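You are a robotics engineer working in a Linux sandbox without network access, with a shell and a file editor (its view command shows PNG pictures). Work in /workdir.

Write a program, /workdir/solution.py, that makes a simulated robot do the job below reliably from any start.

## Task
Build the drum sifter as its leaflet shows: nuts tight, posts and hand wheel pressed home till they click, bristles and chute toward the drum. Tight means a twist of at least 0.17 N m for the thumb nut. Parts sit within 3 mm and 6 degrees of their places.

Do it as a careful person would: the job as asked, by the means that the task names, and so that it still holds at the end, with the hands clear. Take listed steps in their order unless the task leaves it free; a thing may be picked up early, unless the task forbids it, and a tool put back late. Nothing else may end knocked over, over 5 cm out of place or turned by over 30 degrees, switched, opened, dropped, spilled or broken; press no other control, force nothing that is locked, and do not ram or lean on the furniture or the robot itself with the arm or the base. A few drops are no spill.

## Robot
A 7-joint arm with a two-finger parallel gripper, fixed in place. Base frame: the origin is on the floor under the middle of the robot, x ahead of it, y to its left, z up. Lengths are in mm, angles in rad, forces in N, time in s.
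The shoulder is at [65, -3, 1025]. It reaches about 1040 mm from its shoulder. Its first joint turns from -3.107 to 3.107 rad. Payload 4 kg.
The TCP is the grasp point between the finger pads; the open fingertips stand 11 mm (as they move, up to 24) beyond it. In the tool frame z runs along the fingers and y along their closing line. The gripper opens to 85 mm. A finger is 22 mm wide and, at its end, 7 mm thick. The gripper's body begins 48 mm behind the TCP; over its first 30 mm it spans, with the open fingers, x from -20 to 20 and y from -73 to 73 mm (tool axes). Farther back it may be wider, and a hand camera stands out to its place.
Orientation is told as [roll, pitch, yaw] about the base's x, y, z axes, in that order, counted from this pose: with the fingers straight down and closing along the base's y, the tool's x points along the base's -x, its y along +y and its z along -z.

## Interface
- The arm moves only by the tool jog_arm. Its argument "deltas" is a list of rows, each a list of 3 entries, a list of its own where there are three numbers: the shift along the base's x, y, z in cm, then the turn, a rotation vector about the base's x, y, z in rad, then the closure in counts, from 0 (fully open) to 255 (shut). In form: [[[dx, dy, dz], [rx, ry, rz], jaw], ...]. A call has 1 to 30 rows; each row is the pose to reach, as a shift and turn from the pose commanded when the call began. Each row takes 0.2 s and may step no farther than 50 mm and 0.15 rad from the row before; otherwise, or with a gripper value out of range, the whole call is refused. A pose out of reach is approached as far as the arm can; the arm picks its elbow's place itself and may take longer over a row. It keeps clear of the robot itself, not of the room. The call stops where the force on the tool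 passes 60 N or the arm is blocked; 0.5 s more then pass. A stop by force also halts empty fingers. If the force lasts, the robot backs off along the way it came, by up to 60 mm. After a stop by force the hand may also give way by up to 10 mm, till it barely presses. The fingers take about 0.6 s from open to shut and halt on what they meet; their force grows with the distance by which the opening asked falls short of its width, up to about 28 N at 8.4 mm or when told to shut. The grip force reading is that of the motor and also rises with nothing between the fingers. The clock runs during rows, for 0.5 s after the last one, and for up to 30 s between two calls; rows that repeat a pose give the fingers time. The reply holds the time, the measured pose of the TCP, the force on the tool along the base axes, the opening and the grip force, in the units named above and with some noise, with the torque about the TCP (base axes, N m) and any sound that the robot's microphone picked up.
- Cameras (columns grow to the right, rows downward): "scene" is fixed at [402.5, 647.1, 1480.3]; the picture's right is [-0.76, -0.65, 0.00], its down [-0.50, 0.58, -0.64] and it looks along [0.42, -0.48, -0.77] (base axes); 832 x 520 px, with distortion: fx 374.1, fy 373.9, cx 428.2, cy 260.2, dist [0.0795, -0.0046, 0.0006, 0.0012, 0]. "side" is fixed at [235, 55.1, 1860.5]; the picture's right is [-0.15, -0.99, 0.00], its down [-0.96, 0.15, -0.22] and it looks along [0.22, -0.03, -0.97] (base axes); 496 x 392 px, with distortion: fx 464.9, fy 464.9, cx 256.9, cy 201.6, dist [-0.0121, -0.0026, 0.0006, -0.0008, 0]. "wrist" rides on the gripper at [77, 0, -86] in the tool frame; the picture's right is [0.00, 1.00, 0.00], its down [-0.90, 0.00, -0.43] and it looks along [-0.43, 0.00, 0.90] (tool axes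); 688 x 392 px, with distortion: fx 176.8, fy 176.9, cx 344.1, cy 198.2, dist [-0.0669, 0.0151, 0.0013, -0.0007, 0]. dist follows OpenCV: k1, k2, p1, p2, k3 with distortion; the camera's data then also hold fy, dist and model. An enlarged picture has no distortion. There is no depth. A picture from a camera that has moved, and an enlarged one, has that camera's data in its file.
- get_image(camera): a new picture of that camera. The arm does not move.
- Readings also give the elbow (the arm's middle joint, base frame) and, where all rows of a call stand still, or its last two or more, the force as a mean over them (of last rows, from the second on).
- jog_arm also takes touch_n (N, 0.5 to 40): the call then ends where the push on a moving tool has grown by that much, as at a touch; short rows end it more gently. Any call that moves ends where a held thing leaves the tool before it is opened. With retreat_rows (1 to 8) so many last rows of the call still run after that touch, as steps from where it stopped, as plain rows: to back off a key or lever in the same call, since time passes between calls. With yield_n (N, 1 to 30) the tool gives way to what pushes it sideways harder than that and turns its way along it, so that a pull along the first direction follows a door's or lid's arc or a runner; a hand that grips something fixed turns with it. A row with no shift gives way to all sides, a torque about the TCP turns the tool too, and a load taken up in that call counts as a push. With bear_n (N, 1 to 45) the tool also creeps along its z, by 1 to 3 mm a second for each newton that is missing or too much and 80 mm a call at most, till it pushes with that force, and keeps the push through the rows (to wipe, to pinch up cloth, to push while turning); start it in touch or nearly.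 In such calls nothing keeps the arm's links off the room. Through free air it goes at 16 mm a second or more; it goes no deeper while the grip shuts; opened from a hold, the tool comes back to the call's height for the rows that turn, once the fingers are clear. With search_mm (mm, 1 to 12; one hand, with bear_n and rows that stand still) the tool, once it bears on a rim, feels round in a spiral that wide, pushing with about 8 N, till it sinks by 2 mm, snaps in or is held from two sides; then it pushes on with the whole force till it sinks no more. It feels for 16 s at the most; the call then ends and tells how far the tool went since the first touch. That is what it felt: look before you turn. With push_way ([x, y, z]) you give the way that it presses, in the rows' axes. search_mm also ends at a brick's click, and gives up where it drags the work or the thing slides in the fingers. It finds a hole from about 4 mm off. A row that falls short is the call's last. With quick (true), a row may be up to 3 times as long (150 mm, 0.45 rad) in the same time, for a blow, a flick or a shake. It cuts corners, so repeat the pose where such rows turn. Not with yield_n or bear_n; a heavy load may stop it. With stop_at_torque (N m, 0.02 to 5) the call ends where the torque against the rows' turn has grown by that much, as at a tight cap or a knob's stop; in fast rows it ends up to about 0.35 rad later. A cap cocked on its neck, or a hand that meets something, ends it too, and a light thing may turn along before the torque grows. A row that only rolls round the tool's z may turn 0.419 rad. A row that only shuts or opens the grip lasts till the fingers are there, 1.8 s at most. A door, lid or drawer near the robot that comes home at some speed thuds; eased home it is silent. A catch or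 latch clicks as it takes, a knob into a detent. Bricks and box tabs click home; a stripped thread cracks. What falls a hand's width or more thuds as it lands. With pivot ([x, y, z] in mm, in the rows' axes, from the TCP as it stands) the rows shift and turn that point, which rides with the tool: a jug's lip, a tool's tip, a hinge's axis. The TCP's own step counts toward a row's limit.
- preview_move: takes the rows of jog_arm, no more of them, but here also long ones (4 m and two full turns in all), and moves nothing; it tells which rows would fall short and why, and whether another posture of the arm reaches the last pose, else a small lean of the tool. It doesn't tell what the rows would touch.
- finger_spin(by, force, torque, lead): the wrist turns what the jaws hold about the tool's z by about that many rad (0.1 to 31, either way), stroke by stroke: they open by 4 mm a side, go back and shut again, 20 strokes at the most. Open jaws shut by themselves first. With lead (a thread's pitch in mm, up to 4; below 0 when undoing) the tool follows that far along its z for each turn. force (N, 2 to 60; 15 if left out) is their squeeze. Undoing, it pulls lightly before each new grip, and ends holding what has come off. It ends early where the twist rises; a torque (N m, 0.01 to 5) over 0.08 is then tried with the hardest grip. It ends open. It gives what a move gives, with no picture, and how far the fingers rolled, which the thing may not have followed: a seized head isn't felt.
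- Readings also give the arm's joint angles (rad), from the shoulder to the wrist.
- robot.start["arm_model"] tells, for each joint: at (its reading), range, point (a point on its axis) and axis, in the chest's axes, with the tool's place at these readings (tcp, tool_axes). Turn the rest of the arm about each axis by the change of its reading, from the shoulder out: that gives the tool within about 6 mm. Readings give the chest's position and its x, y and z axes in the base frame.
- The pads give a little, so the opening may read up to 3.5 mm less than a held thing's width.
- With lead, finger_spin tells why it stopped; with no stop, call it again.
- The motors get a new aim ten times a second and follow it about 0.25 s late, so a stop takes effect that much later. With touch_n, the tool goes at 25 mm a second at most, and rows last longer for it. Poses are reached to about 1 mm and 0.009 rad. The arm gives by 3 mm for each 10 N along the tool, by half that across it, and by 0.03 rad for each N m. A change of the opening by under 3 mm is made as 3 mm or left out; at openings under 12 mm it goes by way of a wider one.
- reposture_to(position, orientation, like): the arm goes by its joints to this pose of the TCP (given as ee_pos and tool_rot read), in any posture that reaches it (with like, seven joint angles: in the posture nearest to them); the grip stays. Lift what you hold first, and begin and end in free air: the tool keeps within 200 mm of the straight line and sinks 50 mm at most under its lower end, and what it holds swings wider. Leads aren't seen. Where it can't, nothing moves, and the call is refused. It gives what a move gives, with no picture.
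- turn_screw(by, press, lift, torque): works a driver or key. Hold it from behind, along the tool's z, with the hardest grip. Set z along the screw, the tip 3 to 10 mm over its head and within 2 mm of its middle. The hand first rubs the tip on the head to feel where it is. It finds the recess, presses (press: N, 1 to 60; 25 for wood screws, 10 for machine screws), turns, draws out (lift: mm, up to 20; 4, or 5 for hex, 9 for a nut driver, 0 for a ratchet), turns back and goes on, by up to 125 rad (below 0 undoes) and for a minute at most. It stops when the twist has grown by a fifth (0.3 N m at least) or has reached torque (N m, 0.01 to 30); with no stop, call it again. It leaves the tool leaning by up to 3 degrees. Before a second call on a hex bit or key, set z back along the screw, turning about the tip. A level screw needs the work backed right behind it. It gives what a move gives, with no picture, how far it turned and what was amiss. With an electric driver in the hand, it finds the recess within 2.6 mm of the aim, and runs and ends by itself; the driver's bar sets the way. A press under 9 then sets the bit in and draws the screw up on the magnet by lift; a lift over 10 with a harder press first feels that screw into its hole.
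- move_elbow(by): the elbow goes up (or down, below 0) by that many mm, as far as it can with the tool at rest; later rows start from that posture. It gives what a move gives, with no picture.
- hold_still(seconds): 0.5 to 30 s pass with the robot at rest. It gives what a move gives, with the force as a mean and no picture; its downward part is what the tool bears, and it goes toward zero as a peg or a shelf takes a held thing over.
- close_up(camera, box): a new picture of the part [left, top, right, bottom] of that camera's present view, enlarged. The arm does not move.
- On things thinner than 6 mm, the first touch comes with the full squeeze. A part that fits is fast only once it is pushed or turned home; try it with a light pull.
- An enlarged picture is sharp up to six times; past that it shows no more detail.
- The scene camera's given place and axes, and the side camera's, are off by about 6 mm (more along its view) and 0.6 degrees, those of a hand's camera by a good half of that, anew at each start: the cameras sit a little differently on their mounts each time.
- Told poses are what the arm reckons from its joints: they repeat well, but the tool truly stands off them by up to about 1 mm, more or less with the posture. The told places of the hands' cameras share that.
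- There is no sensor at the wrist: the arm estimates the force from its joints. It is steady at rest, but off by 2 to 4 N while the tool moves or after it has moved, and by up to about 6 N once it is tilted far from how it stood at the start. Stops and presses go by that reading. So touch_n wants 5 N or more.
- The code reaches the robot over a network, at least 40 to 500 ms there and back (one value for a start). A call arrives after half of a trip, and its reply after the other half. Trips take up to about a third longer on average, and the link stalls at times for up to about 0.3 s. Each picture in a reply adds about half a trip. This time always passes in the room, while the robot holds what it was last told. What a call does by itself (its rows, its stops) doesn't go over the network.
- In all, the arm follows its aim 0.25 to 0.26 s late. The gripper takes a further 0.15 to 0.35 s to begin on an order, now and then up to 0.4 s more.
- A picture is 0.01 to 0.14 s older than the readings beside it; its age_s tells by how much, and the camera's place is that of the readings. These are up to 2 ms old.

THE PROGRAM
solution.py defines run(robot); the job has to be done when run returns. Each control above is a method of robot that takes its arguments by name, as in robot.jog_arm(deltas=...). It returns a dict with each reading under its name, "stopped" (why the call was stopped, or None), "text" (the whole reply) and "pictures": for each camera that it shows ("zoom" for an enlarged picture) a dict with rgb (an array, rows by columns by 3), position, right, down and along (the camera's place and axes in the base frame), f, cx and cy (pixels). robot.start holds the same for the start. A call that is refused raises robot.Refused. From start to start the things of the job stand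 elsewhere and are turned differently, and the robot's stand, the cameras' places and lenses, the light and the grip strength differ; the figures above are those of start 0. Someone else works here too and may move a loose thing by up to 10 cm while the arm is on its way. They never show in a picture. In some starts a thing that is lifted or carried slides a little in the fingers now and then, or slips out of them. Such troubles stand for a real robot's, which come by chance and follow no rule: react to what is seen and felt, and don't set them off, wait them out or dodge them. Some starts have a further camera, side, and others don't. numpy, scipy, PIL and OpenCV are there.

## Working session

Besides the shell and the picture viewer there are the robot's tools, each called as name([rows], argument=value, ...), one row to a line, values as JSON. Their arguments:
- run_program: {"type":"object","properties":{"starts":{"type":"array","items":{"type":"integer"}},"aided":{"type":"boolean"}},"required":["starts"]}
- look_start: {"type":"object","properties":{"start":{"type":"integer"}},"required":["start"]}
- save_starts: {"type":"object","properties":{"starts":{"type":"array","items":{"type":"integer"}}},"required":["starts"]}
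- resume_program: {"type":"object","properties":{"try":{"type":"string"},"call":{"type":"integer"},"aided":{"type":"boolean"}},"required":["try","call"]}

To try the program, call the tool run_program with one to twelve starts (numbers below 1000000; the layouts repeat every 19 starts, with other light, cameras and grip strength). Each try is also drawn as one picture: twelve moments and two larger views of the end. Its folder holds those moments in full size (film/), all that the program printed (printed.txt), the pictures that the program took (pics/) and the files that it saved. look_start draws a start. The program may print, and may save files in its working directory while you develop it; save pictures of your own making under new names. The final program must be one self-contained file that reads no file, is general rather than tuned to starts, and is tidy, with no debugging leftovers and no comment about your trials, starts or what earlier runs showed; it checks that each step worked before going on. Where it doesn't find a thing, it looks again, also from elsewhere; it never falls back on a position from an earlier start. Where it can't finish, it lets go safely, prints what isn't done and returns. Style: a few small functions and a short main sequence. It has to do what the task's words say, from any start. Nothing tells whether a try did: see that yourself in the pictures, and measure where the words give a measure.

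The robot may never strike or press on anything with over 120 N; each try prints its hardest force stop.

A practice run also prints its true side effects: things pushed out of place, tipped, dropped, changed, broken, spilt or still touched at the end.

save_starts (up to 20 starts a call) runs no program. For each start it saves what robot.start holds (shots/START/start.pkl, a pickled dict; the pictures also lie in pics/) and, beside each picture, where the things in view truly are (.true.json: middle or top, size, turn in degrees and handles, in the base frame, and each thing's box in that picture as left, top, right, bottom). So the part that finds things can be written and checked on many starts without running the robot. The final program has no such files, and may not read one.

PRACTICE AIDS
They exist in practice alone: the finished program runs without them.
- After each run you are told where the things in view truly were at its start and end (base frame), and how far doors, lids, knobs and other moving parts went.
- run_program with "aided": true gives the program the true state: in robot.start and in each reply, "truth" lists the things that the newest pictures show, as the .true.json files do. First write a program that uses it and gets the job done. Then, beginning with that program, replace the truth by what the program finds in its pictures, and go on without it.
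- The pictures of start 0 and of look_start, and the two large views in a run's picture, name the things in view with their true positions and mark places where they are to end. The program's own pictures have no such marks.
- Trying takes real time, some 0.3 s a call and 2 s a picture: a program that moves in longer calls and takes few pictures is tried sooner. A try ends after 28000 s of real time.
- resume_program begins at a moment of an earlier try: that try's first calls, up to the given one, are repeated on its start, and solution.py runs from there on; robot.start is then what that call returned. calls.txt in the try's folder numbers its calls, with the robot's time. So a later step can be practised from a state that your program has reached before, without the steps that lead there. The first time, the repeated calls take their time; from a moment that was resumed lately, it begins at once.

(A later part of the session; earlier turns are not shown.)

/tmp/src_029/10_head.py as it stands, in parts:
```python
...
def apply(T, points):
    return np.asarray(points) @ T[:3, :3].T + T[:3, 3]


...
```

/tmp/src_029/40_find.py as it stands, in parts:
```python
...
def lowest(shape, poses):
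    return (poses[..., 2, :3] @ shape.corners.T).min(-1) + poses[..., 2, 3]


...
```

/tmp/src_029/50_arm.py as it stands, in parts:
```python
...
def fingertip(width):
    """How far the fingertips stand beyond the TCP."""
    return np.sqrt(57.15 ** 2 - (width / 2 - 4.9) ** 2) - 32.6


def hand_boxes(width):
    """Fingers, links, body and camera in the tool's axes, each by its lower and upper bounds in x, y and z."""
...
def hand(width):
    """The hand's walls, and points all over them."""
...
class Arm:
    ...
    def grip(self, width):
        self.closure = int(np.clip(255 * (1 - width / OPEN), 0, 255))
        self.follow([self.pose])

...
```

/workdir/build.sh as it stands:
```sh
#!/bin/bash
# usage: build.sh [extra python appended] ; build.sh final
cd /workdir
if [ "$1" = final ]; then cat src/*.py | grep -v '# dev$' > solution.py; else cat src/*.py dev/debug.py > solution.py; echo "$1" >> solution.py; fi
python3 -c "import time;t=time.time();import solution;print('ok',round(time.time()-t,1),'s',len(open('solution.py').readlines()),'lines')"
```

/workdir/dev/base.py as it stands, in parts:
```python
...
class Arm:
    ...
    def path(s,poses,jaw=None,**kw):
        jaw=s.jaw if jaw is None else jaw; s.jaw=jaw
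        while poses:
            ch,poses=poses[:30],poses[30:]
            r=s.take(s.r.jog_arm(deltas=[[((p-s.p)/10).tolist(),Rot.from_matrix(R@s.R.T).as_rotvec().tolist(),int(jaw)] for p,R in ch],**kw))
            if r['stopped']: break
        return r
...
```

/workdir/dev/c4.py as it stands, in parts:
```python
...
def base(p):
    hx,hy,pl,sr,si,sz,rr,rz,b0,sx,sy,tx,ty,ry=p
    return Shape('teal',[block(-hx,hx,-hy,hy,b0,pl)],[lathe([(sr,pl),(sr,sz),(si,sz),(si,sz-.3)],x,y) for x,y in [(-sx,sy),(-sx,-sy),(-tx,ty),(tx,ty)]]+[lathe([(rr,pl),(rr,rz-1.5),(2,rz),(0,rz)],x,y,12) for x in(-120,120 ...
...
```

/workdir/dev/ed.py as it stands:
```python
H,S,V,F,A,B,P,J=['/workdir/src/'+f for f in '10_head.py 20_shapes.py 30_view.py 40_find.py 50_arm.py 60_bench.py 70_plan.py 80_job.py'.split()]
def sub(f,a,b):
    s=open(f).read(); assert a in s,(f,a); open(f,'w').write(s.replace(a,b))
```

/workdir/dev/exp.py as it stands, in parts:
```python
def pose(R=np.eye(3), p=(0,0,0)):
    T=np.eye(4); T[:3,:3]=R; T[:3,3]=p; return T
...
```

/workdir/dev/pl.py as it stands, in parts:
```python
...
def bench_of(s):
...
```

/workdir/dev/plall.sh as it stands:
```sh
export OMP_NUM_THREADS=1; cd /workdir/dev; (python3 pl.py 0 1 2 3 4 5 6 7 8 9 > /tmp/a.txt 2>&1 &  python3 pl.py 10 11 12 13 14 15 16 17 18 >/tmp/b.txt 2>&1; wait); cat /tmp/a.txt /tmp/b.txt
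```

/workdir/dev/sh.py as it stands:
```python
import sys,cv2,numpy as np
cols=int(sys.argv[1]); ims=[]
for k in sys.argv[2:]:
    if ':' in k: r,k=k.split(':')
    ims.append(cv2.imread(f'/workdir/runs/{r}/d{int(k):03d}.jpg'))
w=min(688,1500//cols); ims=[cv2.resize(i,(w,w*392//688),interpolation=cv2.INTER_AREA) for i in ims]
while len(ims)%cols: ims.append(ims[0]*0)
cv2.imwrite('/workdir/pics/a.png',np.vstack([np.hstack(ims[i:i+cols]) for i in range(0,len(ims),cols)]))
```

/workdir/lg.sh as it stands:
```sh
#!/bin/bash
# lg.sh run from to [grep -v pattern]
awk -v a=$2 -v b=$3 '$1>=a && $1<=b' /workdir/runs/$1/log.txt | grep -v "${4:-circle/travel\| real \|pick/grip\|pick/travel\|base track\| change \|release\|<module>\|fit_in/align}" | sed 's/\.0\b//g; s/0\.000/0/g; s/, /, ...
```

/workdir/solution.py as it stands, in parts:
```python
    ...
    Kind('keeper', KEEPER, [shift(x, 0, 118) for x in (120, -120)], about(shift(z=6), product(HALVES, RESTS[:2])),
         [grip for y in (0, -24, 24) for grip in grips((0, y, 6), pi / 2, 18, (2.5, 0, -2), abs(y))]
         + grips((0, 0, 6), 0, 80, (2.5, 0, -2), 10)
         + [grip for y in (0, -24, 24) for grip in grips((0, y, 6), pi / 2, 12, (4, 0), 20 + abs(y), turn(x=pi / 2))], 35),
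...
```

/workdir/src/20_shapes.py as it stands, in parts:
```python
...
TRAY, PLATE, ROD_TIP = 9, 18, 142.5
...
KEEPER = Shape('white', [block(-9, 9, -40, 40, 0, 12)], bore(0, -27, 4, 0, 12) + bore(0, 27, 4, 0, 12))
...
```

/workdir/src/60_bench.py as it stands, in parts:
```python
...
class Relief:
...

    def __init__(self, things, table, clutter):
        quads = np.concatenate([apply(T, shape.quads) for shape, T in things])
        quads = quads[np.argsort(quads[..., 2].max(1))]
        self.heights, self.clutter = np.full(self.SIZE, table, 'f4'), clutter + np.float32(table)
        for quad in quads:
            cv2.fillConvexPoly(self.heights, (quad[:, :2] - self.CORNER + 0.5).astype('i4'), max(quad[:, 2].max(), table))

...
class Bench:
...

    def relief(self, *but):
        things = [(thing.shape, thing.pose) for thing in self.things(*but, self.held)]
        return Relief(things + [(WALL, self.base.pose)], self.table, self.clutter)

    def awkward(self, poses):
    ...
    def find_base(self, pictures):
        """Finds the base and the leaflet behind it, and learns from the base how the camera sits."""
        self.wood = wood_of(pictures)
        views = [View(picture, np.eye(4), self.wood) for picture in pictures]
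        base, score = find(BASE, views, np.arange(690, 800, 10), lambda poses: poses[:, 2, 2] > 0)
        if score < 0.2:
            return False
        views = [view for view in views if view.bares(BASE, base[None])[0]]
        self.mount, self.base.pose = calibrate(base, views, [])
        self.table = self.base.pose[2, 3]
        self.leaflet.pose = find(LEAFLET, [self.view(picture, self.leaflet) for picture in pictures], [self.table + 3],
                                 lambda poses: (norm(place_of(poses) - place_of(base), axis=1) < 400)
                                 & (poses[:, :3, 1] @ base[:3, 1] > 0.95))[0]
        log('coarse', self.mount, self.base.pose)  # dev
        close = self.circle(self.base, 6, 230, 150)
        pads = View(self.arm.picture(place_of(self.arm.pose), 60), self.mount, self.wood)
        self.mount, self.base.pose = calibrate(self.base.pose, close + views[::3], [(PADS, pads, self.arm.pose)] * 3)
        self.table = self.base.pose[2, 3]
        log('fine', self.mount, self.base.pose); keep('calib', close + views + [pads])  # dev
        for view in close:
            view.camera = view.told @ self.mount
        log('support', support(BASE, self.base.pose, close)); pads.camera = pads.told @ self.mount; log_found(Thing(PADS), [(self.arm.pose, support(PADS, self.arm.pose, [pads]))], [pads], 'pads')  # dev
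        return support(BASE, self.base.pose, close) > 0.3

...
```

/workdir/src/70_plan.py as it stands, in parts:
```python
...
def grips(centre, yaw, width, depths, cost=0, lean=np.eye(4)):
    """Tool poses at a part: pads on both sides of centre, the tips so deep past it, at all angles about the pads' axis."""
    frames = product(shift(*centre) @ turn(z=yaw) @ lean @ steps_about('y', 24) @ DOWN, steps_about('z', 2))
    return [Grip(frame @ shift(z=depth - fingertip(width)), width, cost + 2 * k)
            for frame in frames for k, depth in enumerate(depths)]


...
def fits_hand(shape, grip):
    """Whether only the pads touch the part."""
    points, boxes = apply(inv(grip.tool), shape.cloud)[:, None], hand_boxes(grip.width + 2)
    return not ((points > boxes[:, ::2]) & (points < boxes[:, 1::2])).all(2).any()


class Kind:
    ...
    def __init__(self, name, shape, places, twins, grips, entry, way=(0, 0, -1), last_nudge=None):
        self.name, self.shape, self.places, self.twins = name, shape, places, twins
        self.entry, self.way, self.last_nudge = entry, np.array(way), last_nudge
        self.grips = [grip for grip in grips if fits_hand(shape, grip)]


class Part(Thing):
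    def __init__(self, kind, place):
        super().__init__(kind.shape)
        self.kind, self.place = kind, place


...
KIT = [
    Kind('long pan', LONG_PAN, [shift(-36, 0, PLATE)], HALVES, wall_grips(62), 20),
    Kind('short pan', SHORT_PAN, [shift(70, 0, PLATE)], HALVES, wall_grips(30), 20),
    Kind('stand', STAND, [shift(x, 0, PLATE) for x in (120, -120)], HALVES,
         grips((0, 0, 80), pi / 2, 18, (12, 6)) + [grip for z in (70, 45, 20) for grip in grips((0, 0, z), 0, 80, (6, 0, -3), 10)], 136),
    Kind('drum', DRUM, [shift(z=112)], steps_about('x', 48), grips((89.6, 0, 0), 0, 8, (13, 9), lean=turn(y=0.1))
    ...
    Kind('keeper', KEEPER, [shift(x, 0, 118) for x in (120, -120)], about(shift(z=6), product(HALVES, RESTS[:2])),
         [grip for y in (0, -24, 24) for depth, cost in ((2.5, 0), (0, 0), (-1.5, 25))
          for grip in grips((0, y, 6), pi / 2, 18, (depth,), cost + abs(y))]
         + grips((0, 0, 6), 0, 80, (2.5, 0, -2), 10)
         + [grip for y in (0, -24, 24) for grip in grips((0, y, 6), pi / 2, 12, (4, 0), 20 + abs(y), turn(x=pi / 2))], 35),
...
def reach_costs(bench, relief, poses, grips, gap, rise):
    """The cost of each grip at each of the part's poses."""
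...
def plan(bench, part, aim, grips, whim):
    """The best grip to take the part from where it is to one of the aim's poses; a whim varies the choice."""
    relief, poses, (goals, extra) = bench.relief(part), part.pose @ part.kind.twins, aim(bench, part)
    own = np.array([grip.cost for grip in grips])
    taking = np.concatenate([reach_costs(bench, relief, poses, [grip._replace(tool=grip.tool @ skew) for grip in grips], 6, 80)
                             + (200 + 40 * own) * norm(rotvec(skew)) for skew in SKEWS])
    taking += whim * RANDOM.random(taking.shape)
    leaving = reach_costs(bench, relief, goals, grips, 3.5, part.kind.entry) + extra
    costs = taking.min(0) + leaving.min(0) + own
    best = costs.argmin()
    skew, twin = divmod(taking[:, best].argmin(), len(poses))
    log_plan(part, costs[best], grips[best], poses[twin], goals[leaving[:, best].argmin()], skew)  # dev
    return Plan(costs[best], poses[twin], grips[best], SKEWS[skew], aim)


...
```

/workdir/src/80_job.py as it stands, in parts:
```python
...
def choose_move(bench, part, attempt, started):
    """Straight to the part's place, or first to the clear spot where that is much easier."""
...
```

```bash
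cd /workdir; python3 - <<'E'
import sys; sys.path.insert(0,'/workdir/dev')
from ed import *
sub(B,"def __init__(self, things, table, clutter):","def __init__(self, things, floor, clutter):")
sub(B,"np.full(self.SIZE, table, 'f4'), clutter + np.float32(table)","np.full(self.SIZE, floor, 'f4'), clutter")
sub(B,"max(quad[:, 2].max(), table))","max(quad[:, 2].max(), floor))")
sub(B,"def relief(self, *but):","def relief(self, *but, tray=0):")
sub(B,"self.table, self.clutter)\n","self.table + tray, self.clutter + np.float32(self.table))\n")
sub(B,"""        self.table = self.base.pose[2, 3]
        self.leaflet.pose""","""        self.table, views = self.base.pose[2, 3], views[::3]
        self.leaflet.pose""")
sub(B,"close + views[::3], [","close + views, [")
sub(P,"""    relief, poses, (goals, extra) = bench.relief(part), part.pose @ part.kind.twins, aim(bench, part)
    own = np.array([grip.cost for grip in grips])
""","""    poses, (goals, extra), own = part.pose @ part.kind.twins, aim(bench, part), np.array([grip.cost for grip in grips])
    relief = bench.relief(part, tray=np.clip(lowest(part.shape, part.pose) - bench.table, 0, TRAY))
""")
sub(P,"leaving = reach_costs(bench, relief, goals,","leaving = reach_costs(bench, bench.relief(part), goals,")
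E
grep -n "Relief(" src/*.py dev/*.py; bash dev/plall.sh
```

```text
src/60_bench.py:99:        return Relief(things + [(WALL, self.base.pose)], self.table + tray, self.clutter + np.float32(self.table))
dev/rel.py:7:    R=Relief(th,d['base'][2,3],d['clutter'].astype('f4'))
0: | keeper 43 | nut P11 1 | nut P9 1 | wheel 26[30,60,48,,up-0.00] t 6
1: | keeper 42 | keeper P95[45,30,80,,up0.97] 6 | nut P12[30,30,23] 1 | nut P34[14,30,23,,up0.97] 1 t 8
2: | keeper 147[15,15,18,s,up1.00] | keeper P36[30,15,80,,up0.97] 10 | wheel 20[45,52,48,,up-0.00] t 9
3: | nut P6 0 | nut P16[30,30,23] 0 t 6
4: | keeper P23 5 | nut P10 0 | nut P34[45,30,23,,up0.97] 0 | wheel 23[30,60,48,,up0.00] t 8
5: | nut P9 2 | wheel P11 18[30,60,48,,up-0.00] t 6
6: | nut P9 1 t 5
7: | wheel 22[45,45,48,,up-0.00] t 4
8: | keeper 36 | keeper P78[45,30,80,,up0.97] 8 | nut P13 4 | wheel 25[30,61,48,,up-0.00] t 7
9: | keeper 34 | nut P12 2 | nut P17[30,30,23] 2 | nut P7 2 | wheel 22[45,52,48,,up0.00] t 7
10: | nut P40[45,30,23,,up0.97] 0 | nut P24[30,30,23] 0 | wheel 23[45,45,48,,up0.00] t 6
11: | keeper 22 | keeper 37 | nut P40[45,30,23,,up0.97] 2 t 5
12: | nut P19 5 | nut P22 5 | wheel 28[45,52,48,,up-0.00] t 6
13: | nut P18 3 t 5
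14: | keeper 44 | nut P27[30,30,23] 0 | wheel 22[30,60,48,,up-0.00] | hopper 21[1,30,58] t 5
15: | keeper 31 | nut P5 2 | nut P18 2 t 6
16: | keeper 35 t 4
17: | keeper 41 | nut P5 1 | wheel 25[45,45,48,,up-0.00] t 5
18: | keeper 66[30,15,18,,up0.97] | wheel 24[45,52,48,,up-0.00] t 7
```

```bash
cd /workdir/dev; cat > /tmp/kp.py <<'E'
import sys; sys.path.insert(0,'/workdir/dev')
from pl import *
for s in range(19):
  b=bench_of(s); o=[]
  for p in b.parts:
    if p.shape is KEEPER:
        m=choose_move(b,p,0,False); t=m.pose@m.grip.tool
        low=(apply(t@m.skew,hand(m.grip.width).cloud)[:,2].min()-lowest(KEEPER,p.pose))
        o.append('%s %.0f gc%d w%d lean%.0f low%.1f'%(m.aim.__name__,m.cost,m.grip.cost,m.grip.width,np.degrees(np.arccos(-t[2,2].clip(-1,1))),low))
    p.pose,p.mounted=b.base.pose@p.place,True
  print(s,o)
E
python3 /tmp/kp.py
```

```text
0 ['places 8 gc0 w18 lean0 low6.0', 'places 43 gc0 w18 lean15 low3.2']
1 ['places 42 gc24 w18 lean15 low3.2', 'parking 94 gc14 w80 lean45 low-0.4']
2 ['places 148 gc0 w18 lean15 low-0.6', 'parking 36 gc14 w80 lean30 low2.2']
3 ['places 16 gc0 w18 lean0 low6.0', 'places 5 gc0 w18 lean0 low6.0']
4 ['places 16 gc0 w18 lean0 low6.0', 'parking 23 gc14 w80 lean15 low5.1']
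5 ['places 13 gc0 w18 lean0 low6.0', 'places 18 gc0 w18 lean0 low6.0']
6 ['places 13 gc0 w18 lean0 low6.0', 'places 16 gc0 w18 lean0 low6.0']
7 ['places 17 gc0 w18 lean8 low5.4', 'places 15 gc0 w18 lean0 low6.0']
8 ['places 37 gc24 w18 lean15 low3.2', 'parking 78 gc14 w80 lean45 low2.6']
9 ['places 16 gc0 w18 lean0 low6.0', 'places 19 gc0 w18 lean0 low6.0']
10 ['places 18 gc0 w18 lean9 low4.8', 'places 14 gc0 w18 lean0 low6.0']
11 ['places 22 gc0 w18 lean0 low6.0', 'places 37 gc24 w18 lean15 low3.2']
12 ['places 17 gc0 w18 lean0 low6.0', 'places 18 gc0 w18 lean0 low6.0']
13 ['places 18 gc0 w18 lean0 low6.0', 'places 20 gc0 w18 lean0 low6.0']
14 ['places 44 gc0 w18 lean15 low3.2', 'places 19 gc0 w18 lean0 low6.0']
15 ['places 31 gc24 w18 lean15 low3.2', 'places 18 gc0 w18 lean0 low6.0']
16 ['places 35 gc24 w18 lean15 low3.2', 'places 18 gc0 w18 lean0 low6.0']
17 ['places 18 gc0 w18 lean0 low6.0', 'places 41 gc24 w18 lean15 low3.2']
18 ['places 18 gc0 w18 lean0 low6.0', 'places 66 gc25 w18 lean30 low1.8']
```

```bash
cd /workdir; cat > /tmp/cnt.py <<'E'
import sys; sys.path.insert(0,'/workdir/dev')
from lib import *
print([(k.name,len(k.grips)) for k in KIT])
E
python3 - <<'E'
import sys; sys.path.insert(0,'/workdir/dev')
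from ed import *
sub(P,"""[grip for y in (0, -24, 24) for depth, cost in ((2.5, 0), (0, 0), (-1.5, 25))
          for grip in grips((0, y, 6), pi / 2, 18, (depth,), cost + abs(y))]
""","""[grip for y in (0, -24, 24) for grip in grips((0, y, 6), pi / 2, 18, (2.5, 0, -2), abs(y))]
""")
E
python3 /tmp/cnt.py
python3 - <<'E'
import sys; sys.path.insert(0,'/workdir/dev')
from ed import *
sub(P,'''    """Whether only the pads touch the part."""
    points, boxes = apply(inv(grip.tool), shape.cloud)[:, None], hand_boxes(grip.width + 2)
    return not ((points > boxes[:, ::2]) & (points < boxes[:, 1::2])).all(2).any()
''','''    """Whether only the pads touch the part, and with more than their rims."""
    points, boxes = apply(inv(grip.tool), shape.cloud), hand_boxes(grip.width + 2)
    bite = fingertip(grip.width) - points[abs(points[:, 0]) < 11, 2].min()
    return bite > 4.3 and not ((points[:, None] > boxes[:, ::2]) & (points[:, None] < boxes[:, 1::2])).all(2).any()
''')
E
python3 /tmp/cnt.py; cd dev; python3 /tmp/kp.py
```

```text
[('long pan', 36), ('short pan', 32), ('stand', 458), ('drum', 16), ('keeper', 864), ('nut', 144), ('wheel', 144), ('post', 526), ('brush', 138), ('hopper', 120)]
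[('long pan', 36), ('short pan', 32), ('stand', 458), ('drum', 16), ('keeper', 848), ('nut', 144), ('wheel', 144), ('post', 526), ('brush', 138), ('hopper', 120)]
0 ['places 10 gc2 w18 lean0 low6.0', 'places 22 gc4 w18 lean15 low5.1']
1 ['places 24 gc4 w18 lean15 low5.1', 'parking 94 gc14 w80 lean45 low-0.4']
2 ['places 122 gc4 w18 lean15 low1.3', 'parking 36 gc14 w80 lean30 low2.2']
3 ['places 18 gc2 w18 lean0 low6.0', 'places 7 gc2 w18 lean0 low6.0']
4 ['places 18 gc2 w18 lean0 low6.0', 'parking 22 gc14 w80 lean15 low5.1']
5 ['places 15 gc2 w18 lean0 low6.0', 'places 17 gc4 w18 lean15 low5.1']
6 ['places 15 gc2 w18 lean0 low6.0', 'places 18 gc2 w18 lean0 low6.0']
7 ['places 19 gc2 w18 lean8 low5.4', 'places 17 gc2 w18 lean0 low6.0']
8 ['places 23 gc4 w18 lean15 low5.1', 'parking 77 gc14 w80 lean45 low2.6']
9 ['places 18 gc2 w18 lean0 low6.0', 'places 20 gc4 w18 lean15 low5.1']
10 ['places 20 gc2 w18 lean9 low4.8', 'places 16 gc2 w18 lean0 low6.0']
11 ['places 23 gc4 w18 lean15 low5.1', 'places 24 gc4 w18 lean15 low5.1']
12 ['places 19 gc2 w18 lean0 low6.0', 'places 20 gc2 w18 lean0 low6.0']
13 ['places 20 gc2 w18 lean0 low6.0', 'places 22 gc2 w18 lean0 low6.0']
14 ['places 23 gc4 w18 lean15 low5.1', 'places 19 gc4 w18 lean15 low5.1']
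15 ['places 12 gc4 w18 lean15 low5.1', 'places 20 gc2 w18 lean0 low6.0']
16 ['places 31 gc4 w18 lean30 low2.2', 'places 20 gc2 w18 lean0 low6.0']
17 ['places 20 gc2 w18 lean0 low6.0', 'places 31 gc4 w18 lean30 low2.2']
18 ['places 20 gc2 w18 lean0 low6.0', 'places 39 gc4 w18 lean30 low2.2']
```

```bash
cd /workdir; ./build.sh ''; rm -rf /tmp/src_031; cp -r src /tmp/src_031
```

```text
ok 2.1 s 1565 lines
```

run_program(starts=[122,125,130,132,134,135])

```text
start 122: the program ran to its end; ended at 2080 s after 669 calls; force stops 0; side effects: none; picture: runs/031_start122/film.png
truly, at the start (base frame, mm): long catch pan middle [333.0, 160.0, 755.0], turned -89.0 degrees; short catch pan middle [326.0, 42.0, 755.0], turned -79.0 degrees; drum stand middle [555.0, 455.0, 799.0], turned -90.0 degrees; axle keeper middle [695.0, 438.0, 746.0], turned -12.0 degrees; drum stand middle [555.0, 405.0, 799.0], turned -90.0 degrees; axle keeper middle [574.0, 262.0, 749.0], turned 81.0 degrees; mesh drum middle [309.0, -181.0, 802.0], turned -179.0 degrees; drum brush middle [757.0, -236.0, 749.0], turned 166.0 degrees; feed hopper middle [317.0, 392.0, 787.0], turned 5.0 degrees; thumb nut middle [334.0, 527.0, 747.0], turned 140.0 degrees; thumb nut middle [421.0, 427.0, 756.0], turned 110.0 degrees; thumb nut middle [664.0, 507.0, 747.0], turned 1.0 degrees; thumb nut middle [570.0, 322.0, 756.0], turned -148.0 degrees; hand wheel middle [544.0, -114.0, 761.0], turned 54.0 degrees; metal post middle [606.0, -104.0, 824.0], turned -92.0 degrees; metal post middle [605.0, -154.0, 824.0], turned -92.0 degrees
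truly, at the end (base frame, mm): long catch pan middle [527.0, 130.0, 773.0], turned -90.0 degrees; short catch pan middle [525.0, 25.0, 773.0], turned 90.0 degrees; drum stand middle [524.0, -26.0, 808.0], turned -90.0 degrees; axle keeper middle [524.0, -26.0, 864.0], turned -90.0 degrees; drum stand middle [526.0, 215.0, 808.0], turned -90.0 degrees; axle keeper middle [526.0, 215.0, 864.0], turned -91.0 degrees; mesh drum middle [525.0, 83.0, 852.0], turned 180.0 degrees; drum brush middle [579.0, 95.0, 905.0], turned -90.0 degrees; feed hopper middle [526.0, 202.0, 907.0], turned -90.0 degrees; thumb nut middle [498.0, 215.0, 877.0], turned 116.0 degrees; thumb nut middle [498.0, -25.0, 877.0], turned 61.0 degrees; thumb nut middle [552.0, -25.0, 877.0], turned 101.0 degrees; thumb nut middle [552.0, 215.0, 877.0], turned 179.0 degrees; hand wheel middle [525.0, -60.0, 852.0], turned 0.0 degrees; metal post middle [593.0, 155.0, 833.0], turned -164.0 degrees; metal post middle [585.0, 215.0, 833.0], turned -120.0 degrees
robot s 2080 real 2825

start 125: the program ran to its end; ended at 1967 s after 614 calls; force stops 0; side effects: none; picture: runs/031_start125/film.png
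truly, at the start (base frame, mm): long catch pan middle [387.0, 159.0, 755.0], turned 3.0 degrees; short catch pan middle [402.0, -3.0, 755.0], turned -80.0 degrees; drum stand middle [605.0, 405.0, 799.0], turned -90.0 degrees; axle keeper middle [563.0, 512.0, 746.0], turned -70.0 degrees; drum stand middle [605.0, 355.0, 799.0], turned -90.0 degrees; axle keeper middle [756.0, 380.0, 746.0], turned 114.0 degrees; mesh drum middle [390.0, -231.0, 802.0], turned 172.0 degrees; drum brush middle [544.0, -203.0, 758.0], turned -90.0 degrees; feed hopper middle [387.0, 305.0, 787.0], turned 0.0 degrees; thumb nut middle [384.0, 449.0, 747.0], turned 159.0 degrees; thumb nut middle [448.0, 322.0, 747.0], turned 114.0 degrees; thumb nut middle [320.0, 277.0, 747.0], turned -35.0 degrees; thumb nut middle [477.0, 444.0, 751.0], turned 7.0 degrees; hand wheel middle [760.0, -364.0, 752.0], turned -48.0 degrees; metal post middle [650.0, -152.0, 824.0], turned -90.0 degrees; metal post middle [650.0, -202.0, 824.0], turned -90.0 degrees
truly, at the end (base frame, mm): long catch pan middle [575.0, 81.0, 773.0], turned -90.0 degrees; short catch pan middle [574.0, -24.0, 773.0], turned 90.0 degrees; drum stand middle [575.0, 165.0, 808.0], turned -90.0 degrees; axle keeper middle [575.0, 165.0, 864.0], turned -90.0 degrees; drum stand middle [575.0, -75.0, 808.0], turned -90.0 degrees; axle keeper middle [574.0, -75.0, 864.0], turned 89.0 degrees; mesh drum middle [575.0, 33.0, 852.0], turned -180.0 degrees; drum brush middle [629.0, 46.0, 905.0], turned -90.0 degrees; feed hopper middle [575.0, 152.0, 907.0], turned -90.0 degrees; thumb nut middle [548.0, -75.0, 877.0], turned 138.0 degrees; thumb nut middle [602.0, 165.0, 877.0], turned 87.0 degrees; thumb nut middle [548.0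, 165.0, 877.0], turned -45.0 degrees; thumb nut middle [602.0, -75.0, 877.0], turned 168.0 degrees; hand wheel middle [575.0, -110.0, 852.0], turned 0.0 degrees; metal post middle [643.0, -15.0, 833.0], turned -82.0 degrees; metal post middle [643.0, 105.0, 833.0], turned -154.0 degrees
robot s 1967 real 2775

start 130: the program ran to its end; ended at 2021 s after 601 calls; force stops 0; side effects: none; picture: runs/031_start130/film.png
truly, at the start (base frame, mm): long catch pan middle [266.0, 362.0, 755.0], turned -111.0 degrees; short catch pan middle [344.0, 270.0, 755.0], turned -47.0 degrees; drum stand middle [218.0, 716.0, 799.0], turned -43.0 degrees; axle keeper middle [306.0, 620.0, 755.0], turned -135.0 degrees; drum stand middle [254.0, 681.0, 799.0], turned -43.0 degrees; axle keeper middle [215.0, 808.0, 746.0], turned 153.0 degrees; mesh drum middle [486.0, 124.0, 802.0], turned -142.0 degrees; drum brush middle [603.0, 221.0, 758.0], turned 145.0 degrees; feed hopper middle [110.0, 526.0, 787.0], turned 45.0 degrees; thumb nut middle [179.0, 575.0, 756.0], turned -109.0 degrees; thumb nut middle [39.0, 690.0, 747.0], turned -119.0 degrees; thumb nut middle [27.0, 512.0, 747.0], turned -84.0 degrees; thumb nut middle [233.0, 597.0, 756.0], turned 139.0 degrees; hand wheel middle [707.0, 129.0, 752.0], turned 94.0 degrees; metal post middle [646.0, 356.0, 824.0], turned -45.0 degrees; metal post middle [681.0, 320.0, 824.0], turned -45.0 degrees
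truly, at the end (base frame, mm): long catch pan middle [419.0, 464.0, 773.0], turned -45.0 degrees; short catch pan middle [496.0, 389.0, 773.0], turned 135.0 degrees; drum stand middle [360.0, 525.0, 808.0], turned -45.0 degrees; axle keeper middle [361.0, 524.0, 864.0], turned 136.0 degrees; drum stand middle [530.0, 354.0, 808.0], turned -45.0 degrees; axle keeper middle [530.0, 354.0, 864.0], turned 135.0 degrees; mesh drum middle [453.0, 432.0, 852.0], turned -135.0 degrees; drum brush middle [483.0, 478.0, 905.0], turned -45.0 degrees; feed hopper middle [370.0, 514.0, 907.0], turned -45.0 degrees; thumb nut middle [341.0, 504.0, 877.0], turned -117.0 degrees; thumb nut middle [511.0, 335.0, 877.0], turned -150.0 degrees; thumb nut middle [549.0, 373.0, 877.0], turned -118.0 degrees; thumb nut middle [379.0, 543.0, 877.0], turned 104.0 degrees; hand wheel middle [553.0, 331.0, 852.0], turned 45.0 degrees; metal post middle [403.0, 566.0, 833.0], turned -80.0 degrees; metal post middle [536.0, 445.0, 833.0], turned 38.0 degrees
robot s 2021 real 2743

start 132: the program ran to its end; ended at 2222 s after 663 calls; force stops 0; side effects: none; picture: runs/031_start132/film.png
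truly, at the start (base frame, mm): long catch pan middle [190.0, 372.0, 755.0], turned -41.0 degrees; short catch pan middle [272.0, 277.0, 755.0], turned -40.0 degrees; drum stand middle [141.0, 714.0, 799.0], turned -45.0 degrees; axle keeper middle [276.0, 654.0, 755.0], turned -167.0 degrees; drum stand middle [177.0, 679.0, 799.0], turned -45.0 degrees; axle keeper middle [213.0, 857.0, 746.0], turned -24.0 degrees; mesh drum middle [436.0, 86.0, 802.0], turned -139.0 degrees; drum brush middle [517.0, 220.0, 758.0], turned -46.0 degrees; feed hopper middle [58.0, 489.0, 787.0], turned 45.0 degrees; thumb nut middle [235.0, 569.0, 756.0], turned 127.0 degrees; thumb nut middle [40.0, 414.0, 747.0], turned 14.0 degrees; thumb nut middle [107.0, 634.0, 756.0], turned 134.0 degrees; thumb nut middle [98.0, 532.0, 747.0], turned 141.0 degrees; hand wheel middle [704.0, 371.0, 752.0], turned 110.0 degrees; metal post middle [558.0, 331.0, 824.0], turned -46.0 degrees; metal post middle [593.0, 294.0, 824.0], turned -46.0 degrees
truly, at the end (base frame, mm): long catch pan middle [350.0, 462.0, 773.0], turned -46.0 degrees; short catch pan middle [423.0, 386.0, 773.0], turned 134.0 degrees; drum stand middle [292.0, 523.0, 808.0], turned -47.0 degrees; axle keeper middle [457.0, 348.0, 864.0], turned 133.0 degrees; drum stand middle [457.0, 348.0, 808.0], turned -46.0 degrees; axle keeper middle [292.0, 523.0, 864.0], turned -46.0 degrees; mesh drum middle [382.0, 428.0, 852.0], turned -136.0 degrees; drum brush middle [414.0, 473.0, 905.0], turned -46.0 degrees; feed hopper middle [301.0, 513.0, 907.0], turned -46.0 degrees; thumb nut middle [272.0, 504.0, 877.0], turned 104.0 degrees; thumb nut middle [438.0, 330.0, 877.0], turned 2.0 degrees; thumb nut middle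 [311.0, 541.0, 877.0], turned 88.0 degrees; thumb nut middle [477.0, 368.0, 877.0], turned 112.0 degrees; hand wheel middle [480.0, 325.0, 852.0], turned 44.0 degrees; metal post middle [465.0, 439.0, 833.0], turned -110.0 degrees; metal post middle [382.0, 526.0, 833.0], turned 54.0 degrees
robot s 2222 real 2870

start 134: the program ran to its end; ended at 1999 s after 655 calls; force stops 0; side effects: none; picture: runs/031_start134/film.png
truly, at the start (base frame, mm): long catch pan middle [360.0, 275.0, 755.0], turned -90.0 degrees; short catch pan middle [371.0, 136.0, 755.0], turned -178.0 degrees; drum stand middle [555.0, 555.0, 799.0], turned -90.0 degrees; axle keeper middle [643.0, 657.0, 746.0], turned -109.0 degrees; drum stand middle [555.0, 505.0, 799.0], turned -90.0 degrees; axle keeper middle [535.0, 647.0, 746.0], turned 139.0 degrees; mesh drum middle [356.0, -77.0, 802.0], turned 180.0 degrees; drum brush middle [457.0, -55.0, 756.0], turned 92.0 degrees; feed hopper middle [330.0, 437.0, 787.0], turned 8.0 degrees; thumb nut middle [396.0, 383.0, 750.0], turned 157.0 degrees; thumb nut middle [423.0, 457.0, 756.0], turned 36.0 degrees; thumb nut middle [737.0, 504.0, 747.0], turned -140.0 degrees; thumb nut middle [486.0, 442.0, 756.0], turned -122.0 degrees; hand wheel middle [715.0, -75.0, 752.0], turned 180.0 degrees; metal post middle [608.0, -5.0, 824.0], turned -90.0 degrees; metal post middle [608.0, -55.0, 824.0], turned -90.0 degrees
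truly, at the end (base frame, mm): long catch pan middle [525.0, 231.0, 773.0], turned -91.0 degrees; short catch pan middle [525.0, 124.0, 773.0], turned -90.0 degrees; drum stand middle [525.0, 75.0, 808.0], turned -90.0 degrees; axle keeper middle [525.0, 315.0, 864.0], turned 90.0 degrees; drum stand middle [525.0, 315.0, 808.0], turned -90.0 degrees; axle keeper middle [524.0, 75.0, 864.0], turned 90.0 degrees; mesh drum middle [525.0, 183.0, 852.0], turned -180.0 degrees; drum brush middle [579.0, 195.0, 905.0], turned -90.0 degrees; feed hopper middle [526.0, 302.0, 907.0], turned -90.0 degrees; thumb nut middle [498.0, 75.0, 877.0], turned -139.0 degrees; thumb nut middle [498.0, 315.0, 877.0], turned 15.0 degrees; thumb nut middle [552.0, 75.0, 877.0], turned -91.0 degrees; thumb nut middle [552.0, 315.0, 877.0], turned -146.0 degrees; hand wheel middle [526.0, 41.0, 852.0], turned 0.0 degrees; metal post middle [593.0, 254.0, 833.0], turned -163.0 degrees; metal post middle [593.0, 134.0, 833.0], turned -38.0 degrees
robot s 1999 real 2771

start 135: the program ran to its end; ended at 2715 s after 938 calls; force stops 0; side effects: none; picture: runs/031_start135/film.png
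truly, at the start (base frame, mm): long catch pan middle [173.0, 364.0, 755.0], turned -148.0 degrees; short catch pan middle [298.0, 292.0, 755.0], turned -39.0 degrees; drum stand middle [141.0, 714.0, 799.0], turned -45.0 degrees; axle keeper middle [224.0, 809.0, 746.0], turned -109.0 degrees; drum stand middle [177.0, 679.0, 799.0], turned -45.0 degrees; axle keeper middle [327.0, 766.0, 746.0], turned 85.0 degrees; mesh drum middle [436.0, 102.0, 802.0], turned -144.0 degrees; drum brush middle [626.0, 161.0, 758.0], turned 163.0 degrees; feed hopper middle [67.0, 480.0, 787.0], turned 44.0 degrees; thumb nut middle [26.0, 725.0, 747.0], turned 150.0 degrees; thumb nut middle [119.0, 562.0, 756.0], turned 111.0 degrees; thumb nut middle [-30.0, 583.0, 747.0], turned 3.0 degrees; thumb nut middle [204.0, 252.0, 747.0], turned 165.0 degrees; hand wheel middle [738.0, 388.0, 752.0], turned 168.0 degrees; metal post middle [552.0, 338.0, 824.0], turned -43.0 degrees; metal post middle [589.0, 304.0, 824.0], turned -43.0 degrees
truly, at the end (base frame, mm): long catch pan middle [349.0, 464.0, 773.0], turned 135.0 degrees; short catch pan middle [425.0, 390.0, 773.0], turned 135.0 degrees; drum stand middle [290.0, 524.0, 808.0], turned -45.0 degrees; axle keeper middle [290.0, 524.0, 864.0], turned -45.0 degrees; drum stand middle [460.0, 354.0, 808.0], turned -45.0 degrees; axle keeper middle [460.0, 354.0, 864.0], turned 135.0 degrees; mesh drum middle [382.0, 431.0, 852.0], turned -135.0 degrees; drum brush middle [635.0, 48.0, 747.0], turned -145.0 degrees; feed hopper middle [67.0, 480.0, 787.0], turned 44.0 degrees; thumb nut middle [479.0, 373.0, 877.0], turned 118.0 degrees; thumb nut middle [271.0, 505.0, 877.0], turned 93.0 degrees; thumb nut middle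 [309.0, 543.0, 877.0], turned -14.0 degrees; thumb nut middle [440.0, 335.0, 877.0], turned 150.0 degrees; hand wheel middle [483.0, 330.0, 852.0], turned 45.0 degrees; metal post middle [465.0, 445.0, 833.0], turned -81.0 degrees; metal post middle [332.0, 566.0, 833.0], turned 40.0 degrees
Not done: the brush and all after it.
robot s 2715 real 3083
```

```bash
cd /workdir; ./sm.sh 031_start122 031_start125 031_start130 031_start132 031_start134 031_start135 | cut -c1-1500
```

```text
== 031_start122  2080 real 2825 cpu 226 MB 780 | robot s 2080 real 2825 
 | 120 long: @ s3 feel s-3 [0.7 -0.6 0.00] | 216 short: @ @ s-1 [1.2 -1.1 0.01] | 310 stand: @ H7/1 s0 [0.3 -0.1 0.00] | 379 stand: @ H5/0 s110 feel s0 [0.6 0.2 0.00] | 447 drum: @ H1/5 s3 feel s1 [1.7 0.4 0.01] | 522 keeper: @ s3 feel s-1 [1.6 0.7 0.00] | 599 keeper: @ p1030 p74 g42 H6/7 PARK s1 @ s10 feel s-1 [0.4 0.4 0.01] | 711 nut: @ s12 feel s6 r17 r16 r5! | 937 nut: @ s6 r17 r16 r5! | 1158 nut: @ LOST @ s12 feel s6 r18 r16 r4! | 1423 nut: @ p85 PARK s2 @ s6 r16 r16 r6! | 1689 wheel: @ s18 snap feel s2 | 1744 post: @ s1 snap | 1796 post: @ H17/0 s1 snap | 1851 post: @ H3/1 s1 snap | 1899 post: @ s2 snap | 1946 brush: @ LOST @ s-3 [1.5 1.9 0.00] | 2025 hopper: @ s1 [1.6 0.8 0.06]
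== 031_start125  1967 real 2775 cpu 209 MB 756 | robot s 1967 real 2775 
 UNWIND UNWIND | 135 long: @ s2 [0.5 -0.1 0.00] | 215 short: @ @ s-1 [0.8 0.3 0.01] | 315 stand: @ s111 feel s0 [0.9 0.2 0.00] | 382 stand: @ s111 feel s1 [1.3 0.6 0.01] | 450 drum: @ s2 [1.8 1.3 0.00] | 501 keeper: @ s12 feel s2 [0.3 0.1 0.01] | 564 keeper: @ s1 [0.5 -0.7 0.00] | 619 nut: @ s6 r16 r16 r7! | 844 nut: @ picktouch@868 @ p25 s6 r16 r16 r7! | 1106 nut: @ trk s7 r18 r16 r5! | 1328 nut: @ p3050 p68 g51 PARK s4 @ s7 r16 r16 r6! | 1611 wheel: @ snap s-1 | 1654 post: @ s2 snap | 1706 post: @ trk s3 snap | 1757 post: @ s2 snap | 1809 post: @ s2 snap | 1856 brush: @ trk trk s1 [1.2 0.5 0.00] | 1906 hopper: @ s1 [0.4 0.7 0.00]
== 031_start130  2021 real 2743 cpu 200 MB 860 | robot s 2021 real 2743 
 | 129 long: @ s3 feel s-3 [0.6 0.5 0.00] | 219 short: @ s1 [0.3 -0.4 0.00] | 284 stand: @ s2 [1.1 -0.2 0.01] | 353 stand: @ s-0 [1.3 -0.6 0.00] | 421 drum: @ H1/4 s4 feel s2 [2.9 0.7 0.02] | 499 keeper: @ p37 s0 [0.7 0.4 0.00] | 559 keeper: @ s11 feel s2 [1.4 1.4 0.15] s3 feel s0 [0.7 0.5 0.01] | 677 nut: @ s6 r16 r16 r7! | 907 nut: @ s7 r16 r16 r6! | 1132 nut: @ s7 r16 r16 r7! | 1372 nut: @ s8 r15 r16 r7! | 1617 wheel: @ s5 snap | 1673 post: low0.34 @ s2 snap | 1732 post: @ s2 snap | 1785 post: @ s2 snap | 1846 post: @ s3 snap | 1902 brush: @ trk trk s1 [1.4 0.5 0.00] | 1958 hopper: @ s1 [0.5 0.6 0.03]
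== 031_start132  2222 real 2870 cpu 220 MB 909 | robot s 2222 real 2870 
 | 134 long: @ s-0 [1.2 -0.4 0.00] | 224 short: @ s1 [1.0 -0.2 0.01] | 295 stand: @ s125 feel s11 feel s0 [7.4 0.6 0.02] s111 feel s1 [0.8 0.8 0.00] | 447 stand: @ s109 feel s-0 [0.2 0.3 0.00] | 519 drum: @ H1/5 s3 feel s1 [2.6 0.9 0.01] | 597 keeper: @ s4 feel s1 [1.1 0.5 0.01] | 673 keeper: @ p51 p33 s11 feel s1 [1.5 0.6 0.01] | 737 nut: @ LOST @ s6 r17 r16 r5! | 1011 nut: @ LOST @ LOST @ s12 feel s6 r17 r16 r5! | 1325 nut: @ s6 r16 r16 r6! | 1556 nut: @ s6 r16 r16 r7! | 1799 wheel: @ p27 s7 snap feel s0 | 1861 post: @ s1 snap | 1919 post: @ s3 snap | 1980 post: @ s3 snap | 2046 post: @ s2 snap | 2100 brush: @ trk trk s1 [0.4 0.2 0.00] | 2155 hopper: @ H6/0 s0 [0.6 1.2 0.03]
== 031_start134  1999 real 2771 cpu 218 MB 792 | robot s 1999 real 2771 
 | 115 long: @ H4/3 s-3 [1.9 0.2 0.01] | 187 short: @ s-0 [0.6 -0.4 0.00] | 236 stand: @ s0 [1.4 -0.5 0.00] | 302 stand: @ s111 feel s1 [0.9 -0.2 0.00] | 366 drum: @ s2 [0.8 0.7 0.01] | 415 keeper: @ s11 feel s1 [1.5 0.4 0.00] | 473 keeper: @ p1010 p108 PARK s2 @ s11 feel s1 [0.7 0.0 0.00] | 590 nut: @ s13 feel s6 r14 r16 r9! | 827 nut: @ s6 r16 r16 r6! | 1041 nut: @ p1060 p35 PARK s4 @ trk s12 feel s5 r18 r16 r4! | 1311 nut: @ p1060 PARK s3 @ s12 feel s6 r17 r16 r5! | 1577 wheel: @ s18 snap feel s0 | 1631 post: @ s16 feel s15 feel s15 H2/4 pres s1 snap | 1742 post: @ trk s2 snap | 1794 post: @ s2 snap | 1842 post: @ s2 snap | 1888 brush: @ trk trk s-0 [0.5 0.1 0.00] | 1946 hopper: @ s2 [1.3 0.8 0.02]
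== 031_start135  2715 real 3083 cpu 286 MB 887 | Not done: the brush and all after it. robot s 2715 real 3083 
 | 130 long: @ s1 [1.0 0.0 0.00] | 221 short: @ H5/2 s1 [0.5 -1.0 0.00] | 282 stand: @ s2 [0.7 0.5 0.00] | 346 stand: @ s-0 [1.3 0.3 0.00] | 419 drum: @ H1/3 H1/3 s1 [1.8 0.7 0.01] | 478 keeper: @ p132 p131 @ p99 p42 H3/5 PARK s3 @ s1 [0.7 -0.0 0.00] | 621 keeper: @ p1010 p51 LOST @ p100 p45 PARK s2 @ s10 feel s2 [1.1 2.0 0.14] s2 [0.1 1.5 0.14] s2 [0.9 2.4 0.14] s2 [0.5 1.7 0.14] s10 feel s-1 [1.4 0.8 0.00] | 949 nut: @ s7 r16 r16 r7! | 1181 nut: @ LOST @ LOST @ s7 r17 r16 r6! | 1487 nut: @ s6 r15 r16 r8! | 1719 nut: @ s7 r17 r16 r5! | 1944 wheel: @ snap s-0 | 1995 post: @ s2 snap | 2050 post: @ s2 snap | 2103 post: @ LOST @ p1040 p278 g270 PARK s3 low0.35 @ p1030 p166 picktouch@2218 PARK s4 @ H19/0 s2 snap | 2302 post: @ s3 snap | 2353 brush: @ LOST @ @ @ low0.33 @ picktouch@2494 low0.36 @ picktouch@2517 @ @ @ p27 picktouch@2592 @ p29 picktouch@2616 @ p33 @ p34 picktouch@2662 @ p31 picktouch@2685 @ p33 picktouch@2709
```

```bash
cd /workdir; ./lg.sh 031_start135 2353 2560 | grep -v "_dropping/travel"| cut -c1-170
```

```text
 2353 ==== PART brush <0 68 156 | 0 0 0>
 2361 found brush 118 [0.64,0.69] <620.7 148.8 748.2 | 0.164 -0.030 2.834> moved [-0.4,0.5,0.7] pics [198,199]
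 2361 offset brush 381 -148 2.66
 2361 plan 11.6 skew 0 w 18 gc 0 lean [6.7,0] q [[0.1,1.1,0.5,1.2],[-0,1.3,-1.4,1]]
 2368 found brush hover [0.71] <620.2 148.9 748.3 | 0.164 -0.031 2.831> moved [-0.5,0.1,0.1] pics [200]
 2371   . handle/pick [626.9,146.7,809.6] F [1.4,0.6,-0.4] w 29.6 q [0.1,-0.2,1.2,-0.4] 
 2373   . handle/pick [624.5,147.5,786] F [1,1.6,-1.6] w 29.6 q [0.1,-0.2,1.1,-0.4] 
 2377   . handle [624.7,147.4,821.4] F [0.9,2.8,-0.6] w 18 q [0.1,-0.2,1.2,-0.4] 
 2377 goal 2.66
 2377 path 29 h [86,86,50,50,50,50,50,50,50,77,133,189,196,196,196] xy [[374,-18],[319,50],[0,55]]
 2379 LOST brush <613.4 156.4 748 | 0.160 -0.028 2.889>
 2389 found brush 118 [0.58,0.02] <604.4 106.2 742.3 | 0.207 0.035 0.317> moved [-8.6,-76.4,-8.7] pics [201,202]
 2399 found brush 118 [0.61,0.66] <603.5 108.3 742.5 | 0.315 0.050 0.316> moved [-0.7,1.6,-1.4] pics [203,204]
 2399 offset brush 430 -156 1.15
 2399 plan 4.68 skew 0 w 18 gc 0 lean [18.2,0] q [[0.4,1,-0.5,1.3],[-0,1.3,1.7,1]]
 2406 found brush hover [0.54] <605.2 102.4 760.9 | 0.481 -3.016 -0.483> moved [-0.4,-1.3,-0.7] pics [205]
 2410   . handle/pick [608.8,89.4,801.7] F [2,0.5,0] w 30 q [-0.2,-0.2,1,0.4] 
 2411   . handle/pick [607.5,96.2,781.1] F [0.9,-1.5,1.9] w 30 q [-0.2,-0.2,1,0.4] 
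 2425 found brush 118 [0.58,0.07] <612.5 86.4 739.7 | 0 -0 0.429> moved [9.8,-18.7,0.4] pics [206,207]
 2425 offset brush 452 -156 1.22
 2425 plan 1.21 skew 0 w 18 gc 0 lean [0,0] q [[0,0.8,-0.3,1.4],[-0,1.3,1.7,1]]
 2432 found brush hover [0.66] <611.6 86.3 758.4 | -0.672 3.069 -0> moved [-0.9,-0.2,0.7] pics [208]
 2436   . handle/pick [610.6,85.5,802] F [1.5,1.1,-0.8] w 30 q [-0.1,0,0.9,0.2] 
 2437   . handle/pick [612.3,86.1,777.5] F [1.7,1.4,1.9] w 30 q [-0,0,0.8,0.2] 
 2450 found brush 118 [0.72,0.08] <618.4 73.7 740.3 | -0 -0 0.450> moved [7.1,-12.5,-0.1] pics [209,210]
 2450 offset brush 466 -155 1.24
 2450 plan 8.91 skew 0 w 18 gc 0 lean [0,0] q [[0,0.9,-0.3,1.4],[-0,1.3,1.7,1]]
 2456 found brush hover [0.65] <618.3 73.5 740.2 | -0 -0 0.450> moved [-0,-0.2,-0.1] pics [211]
 2460   . handle/pick [618.9,73.8,801.9] F [1,1.4,-0.6] w 30 q [-0,0,0.9,0.3] 
 2462   . handle/pick [618.2,73.4,777.7] F [-0.7,0.5,1.1] w 30 q [-0,0.1,0.9,0.3] 
 2474 found brush 118 [0.33,0.07] <651.6 20.1 753.2 | -0 0 -2.520> moved [20,-31.1,13.1] pics [212,213]
 2484 found brush 118 [0.4,0.31] <624.2 60.7 743.1 | 0.330 0.103 0.618> moved [-10.9,17.7,-15] pics [214,215]
 2484 offset brush 482 -155 1.45
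 2484 plan 14.9 skew 0 w 18 gc 0 lean [19.5,0] q [[0.3,1.3,-0.8,1.1],[-0,1.3,1.7,1]]
 2490 found brush hover [0.56] <624.7 60.4 744.2 | 0.330 0.103 0.618> moved [0.3,-0.3,-1.3] pics [216]
 2494   . handle/pick [636.7,44,813.6] F [-1.1,1.8,0.1] w 29.6 q [-0.2,-0.1,1.3,0.7] stopped in row 5 TOUCH
 2504 found brush 118 [0.3,0.36] <624.8 61.3 742.6 | 0.325 0.104 0.618> moved [0.1,0.9,-1.5] pics [217,218]
 2504 offset brush 482 -155 1.44
 2504 plan 19.1 skew 0 w 18 gc 4 lean [19.2,0] q [[0.3,1.2,-0.8,1.2],[-0,1.3,1.8,1]]
 2511 found brush hover [0.56] <627.7 55.2 761 | 0.921 -2.856 -0.484> moved [-0.6,-1.2,-1.2] pics [219]
 2515   . handle/pick [615.9,29.6,803] F [1,0.8,-1.5] w 30 q [-0.2,-0.1,1.2,0.7] 
 2517   . handle/pick [613,34.7,784.1] F [0.3,2,-0.3] w 30 q [-0.2,-0.1,1.2,0.7] stopped in row 6 TOUCH
 2528 found brush 118 [0.39,0.45] <628.3 56.9 758.7 | 0.920 -2.862 -0.496> moved [0.6,1.7,-2.3] pics [220,221]
 2528 offset brush 482 -155 1.45
 2528 plan 19.6 skew 0 w 18 gc 4 lean [19.5,0] q [[0.3,1.3,-0.8,1],[-0,1.3,1.7,1]]
 2535 found brush hover [0.54] <624.9 60.6 744.8 | 0.332 0.097 0.618> moved [0.2,-0.9,-1] pics [222]
 2539   . handle/pick [655.7,57.2,803.2] F [-0.2,0.6,-2.4] w 30 q [-0.2,-0.1,1.3,0.7] 
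 2541   . handle/pick [652,63.4,782.2] F [1.2,-0.2,1.8] w 30 q [-0.2,-0.1,1.3,0.7] 
 2554 found brush 118 [0.4,0.46] <625.5 61.3 742.4 | 0.330 0.102 0.609> moved [0.5,0.7,-2.3] pics [223,224]
 2554 offset brush 482 -155 1.44
 2554 plan 24.6 skew 0 w 18 gc 4 lean [19.5,0] q [[0.3,1.3,-0.8,1],[-0,1.3,1.7,1]]
 2560 found brush hover [0.55] <625.4 60.3 744.3 | 0.330 0.102 0.610> moved [-0.1,-0.9,-1.1] pics [225]
```

```bash
cd /workdir; python3 dev/sh.py 3 031_start135:200 204 205 207 208 211 212 214 216
```

```text
(no output)
```

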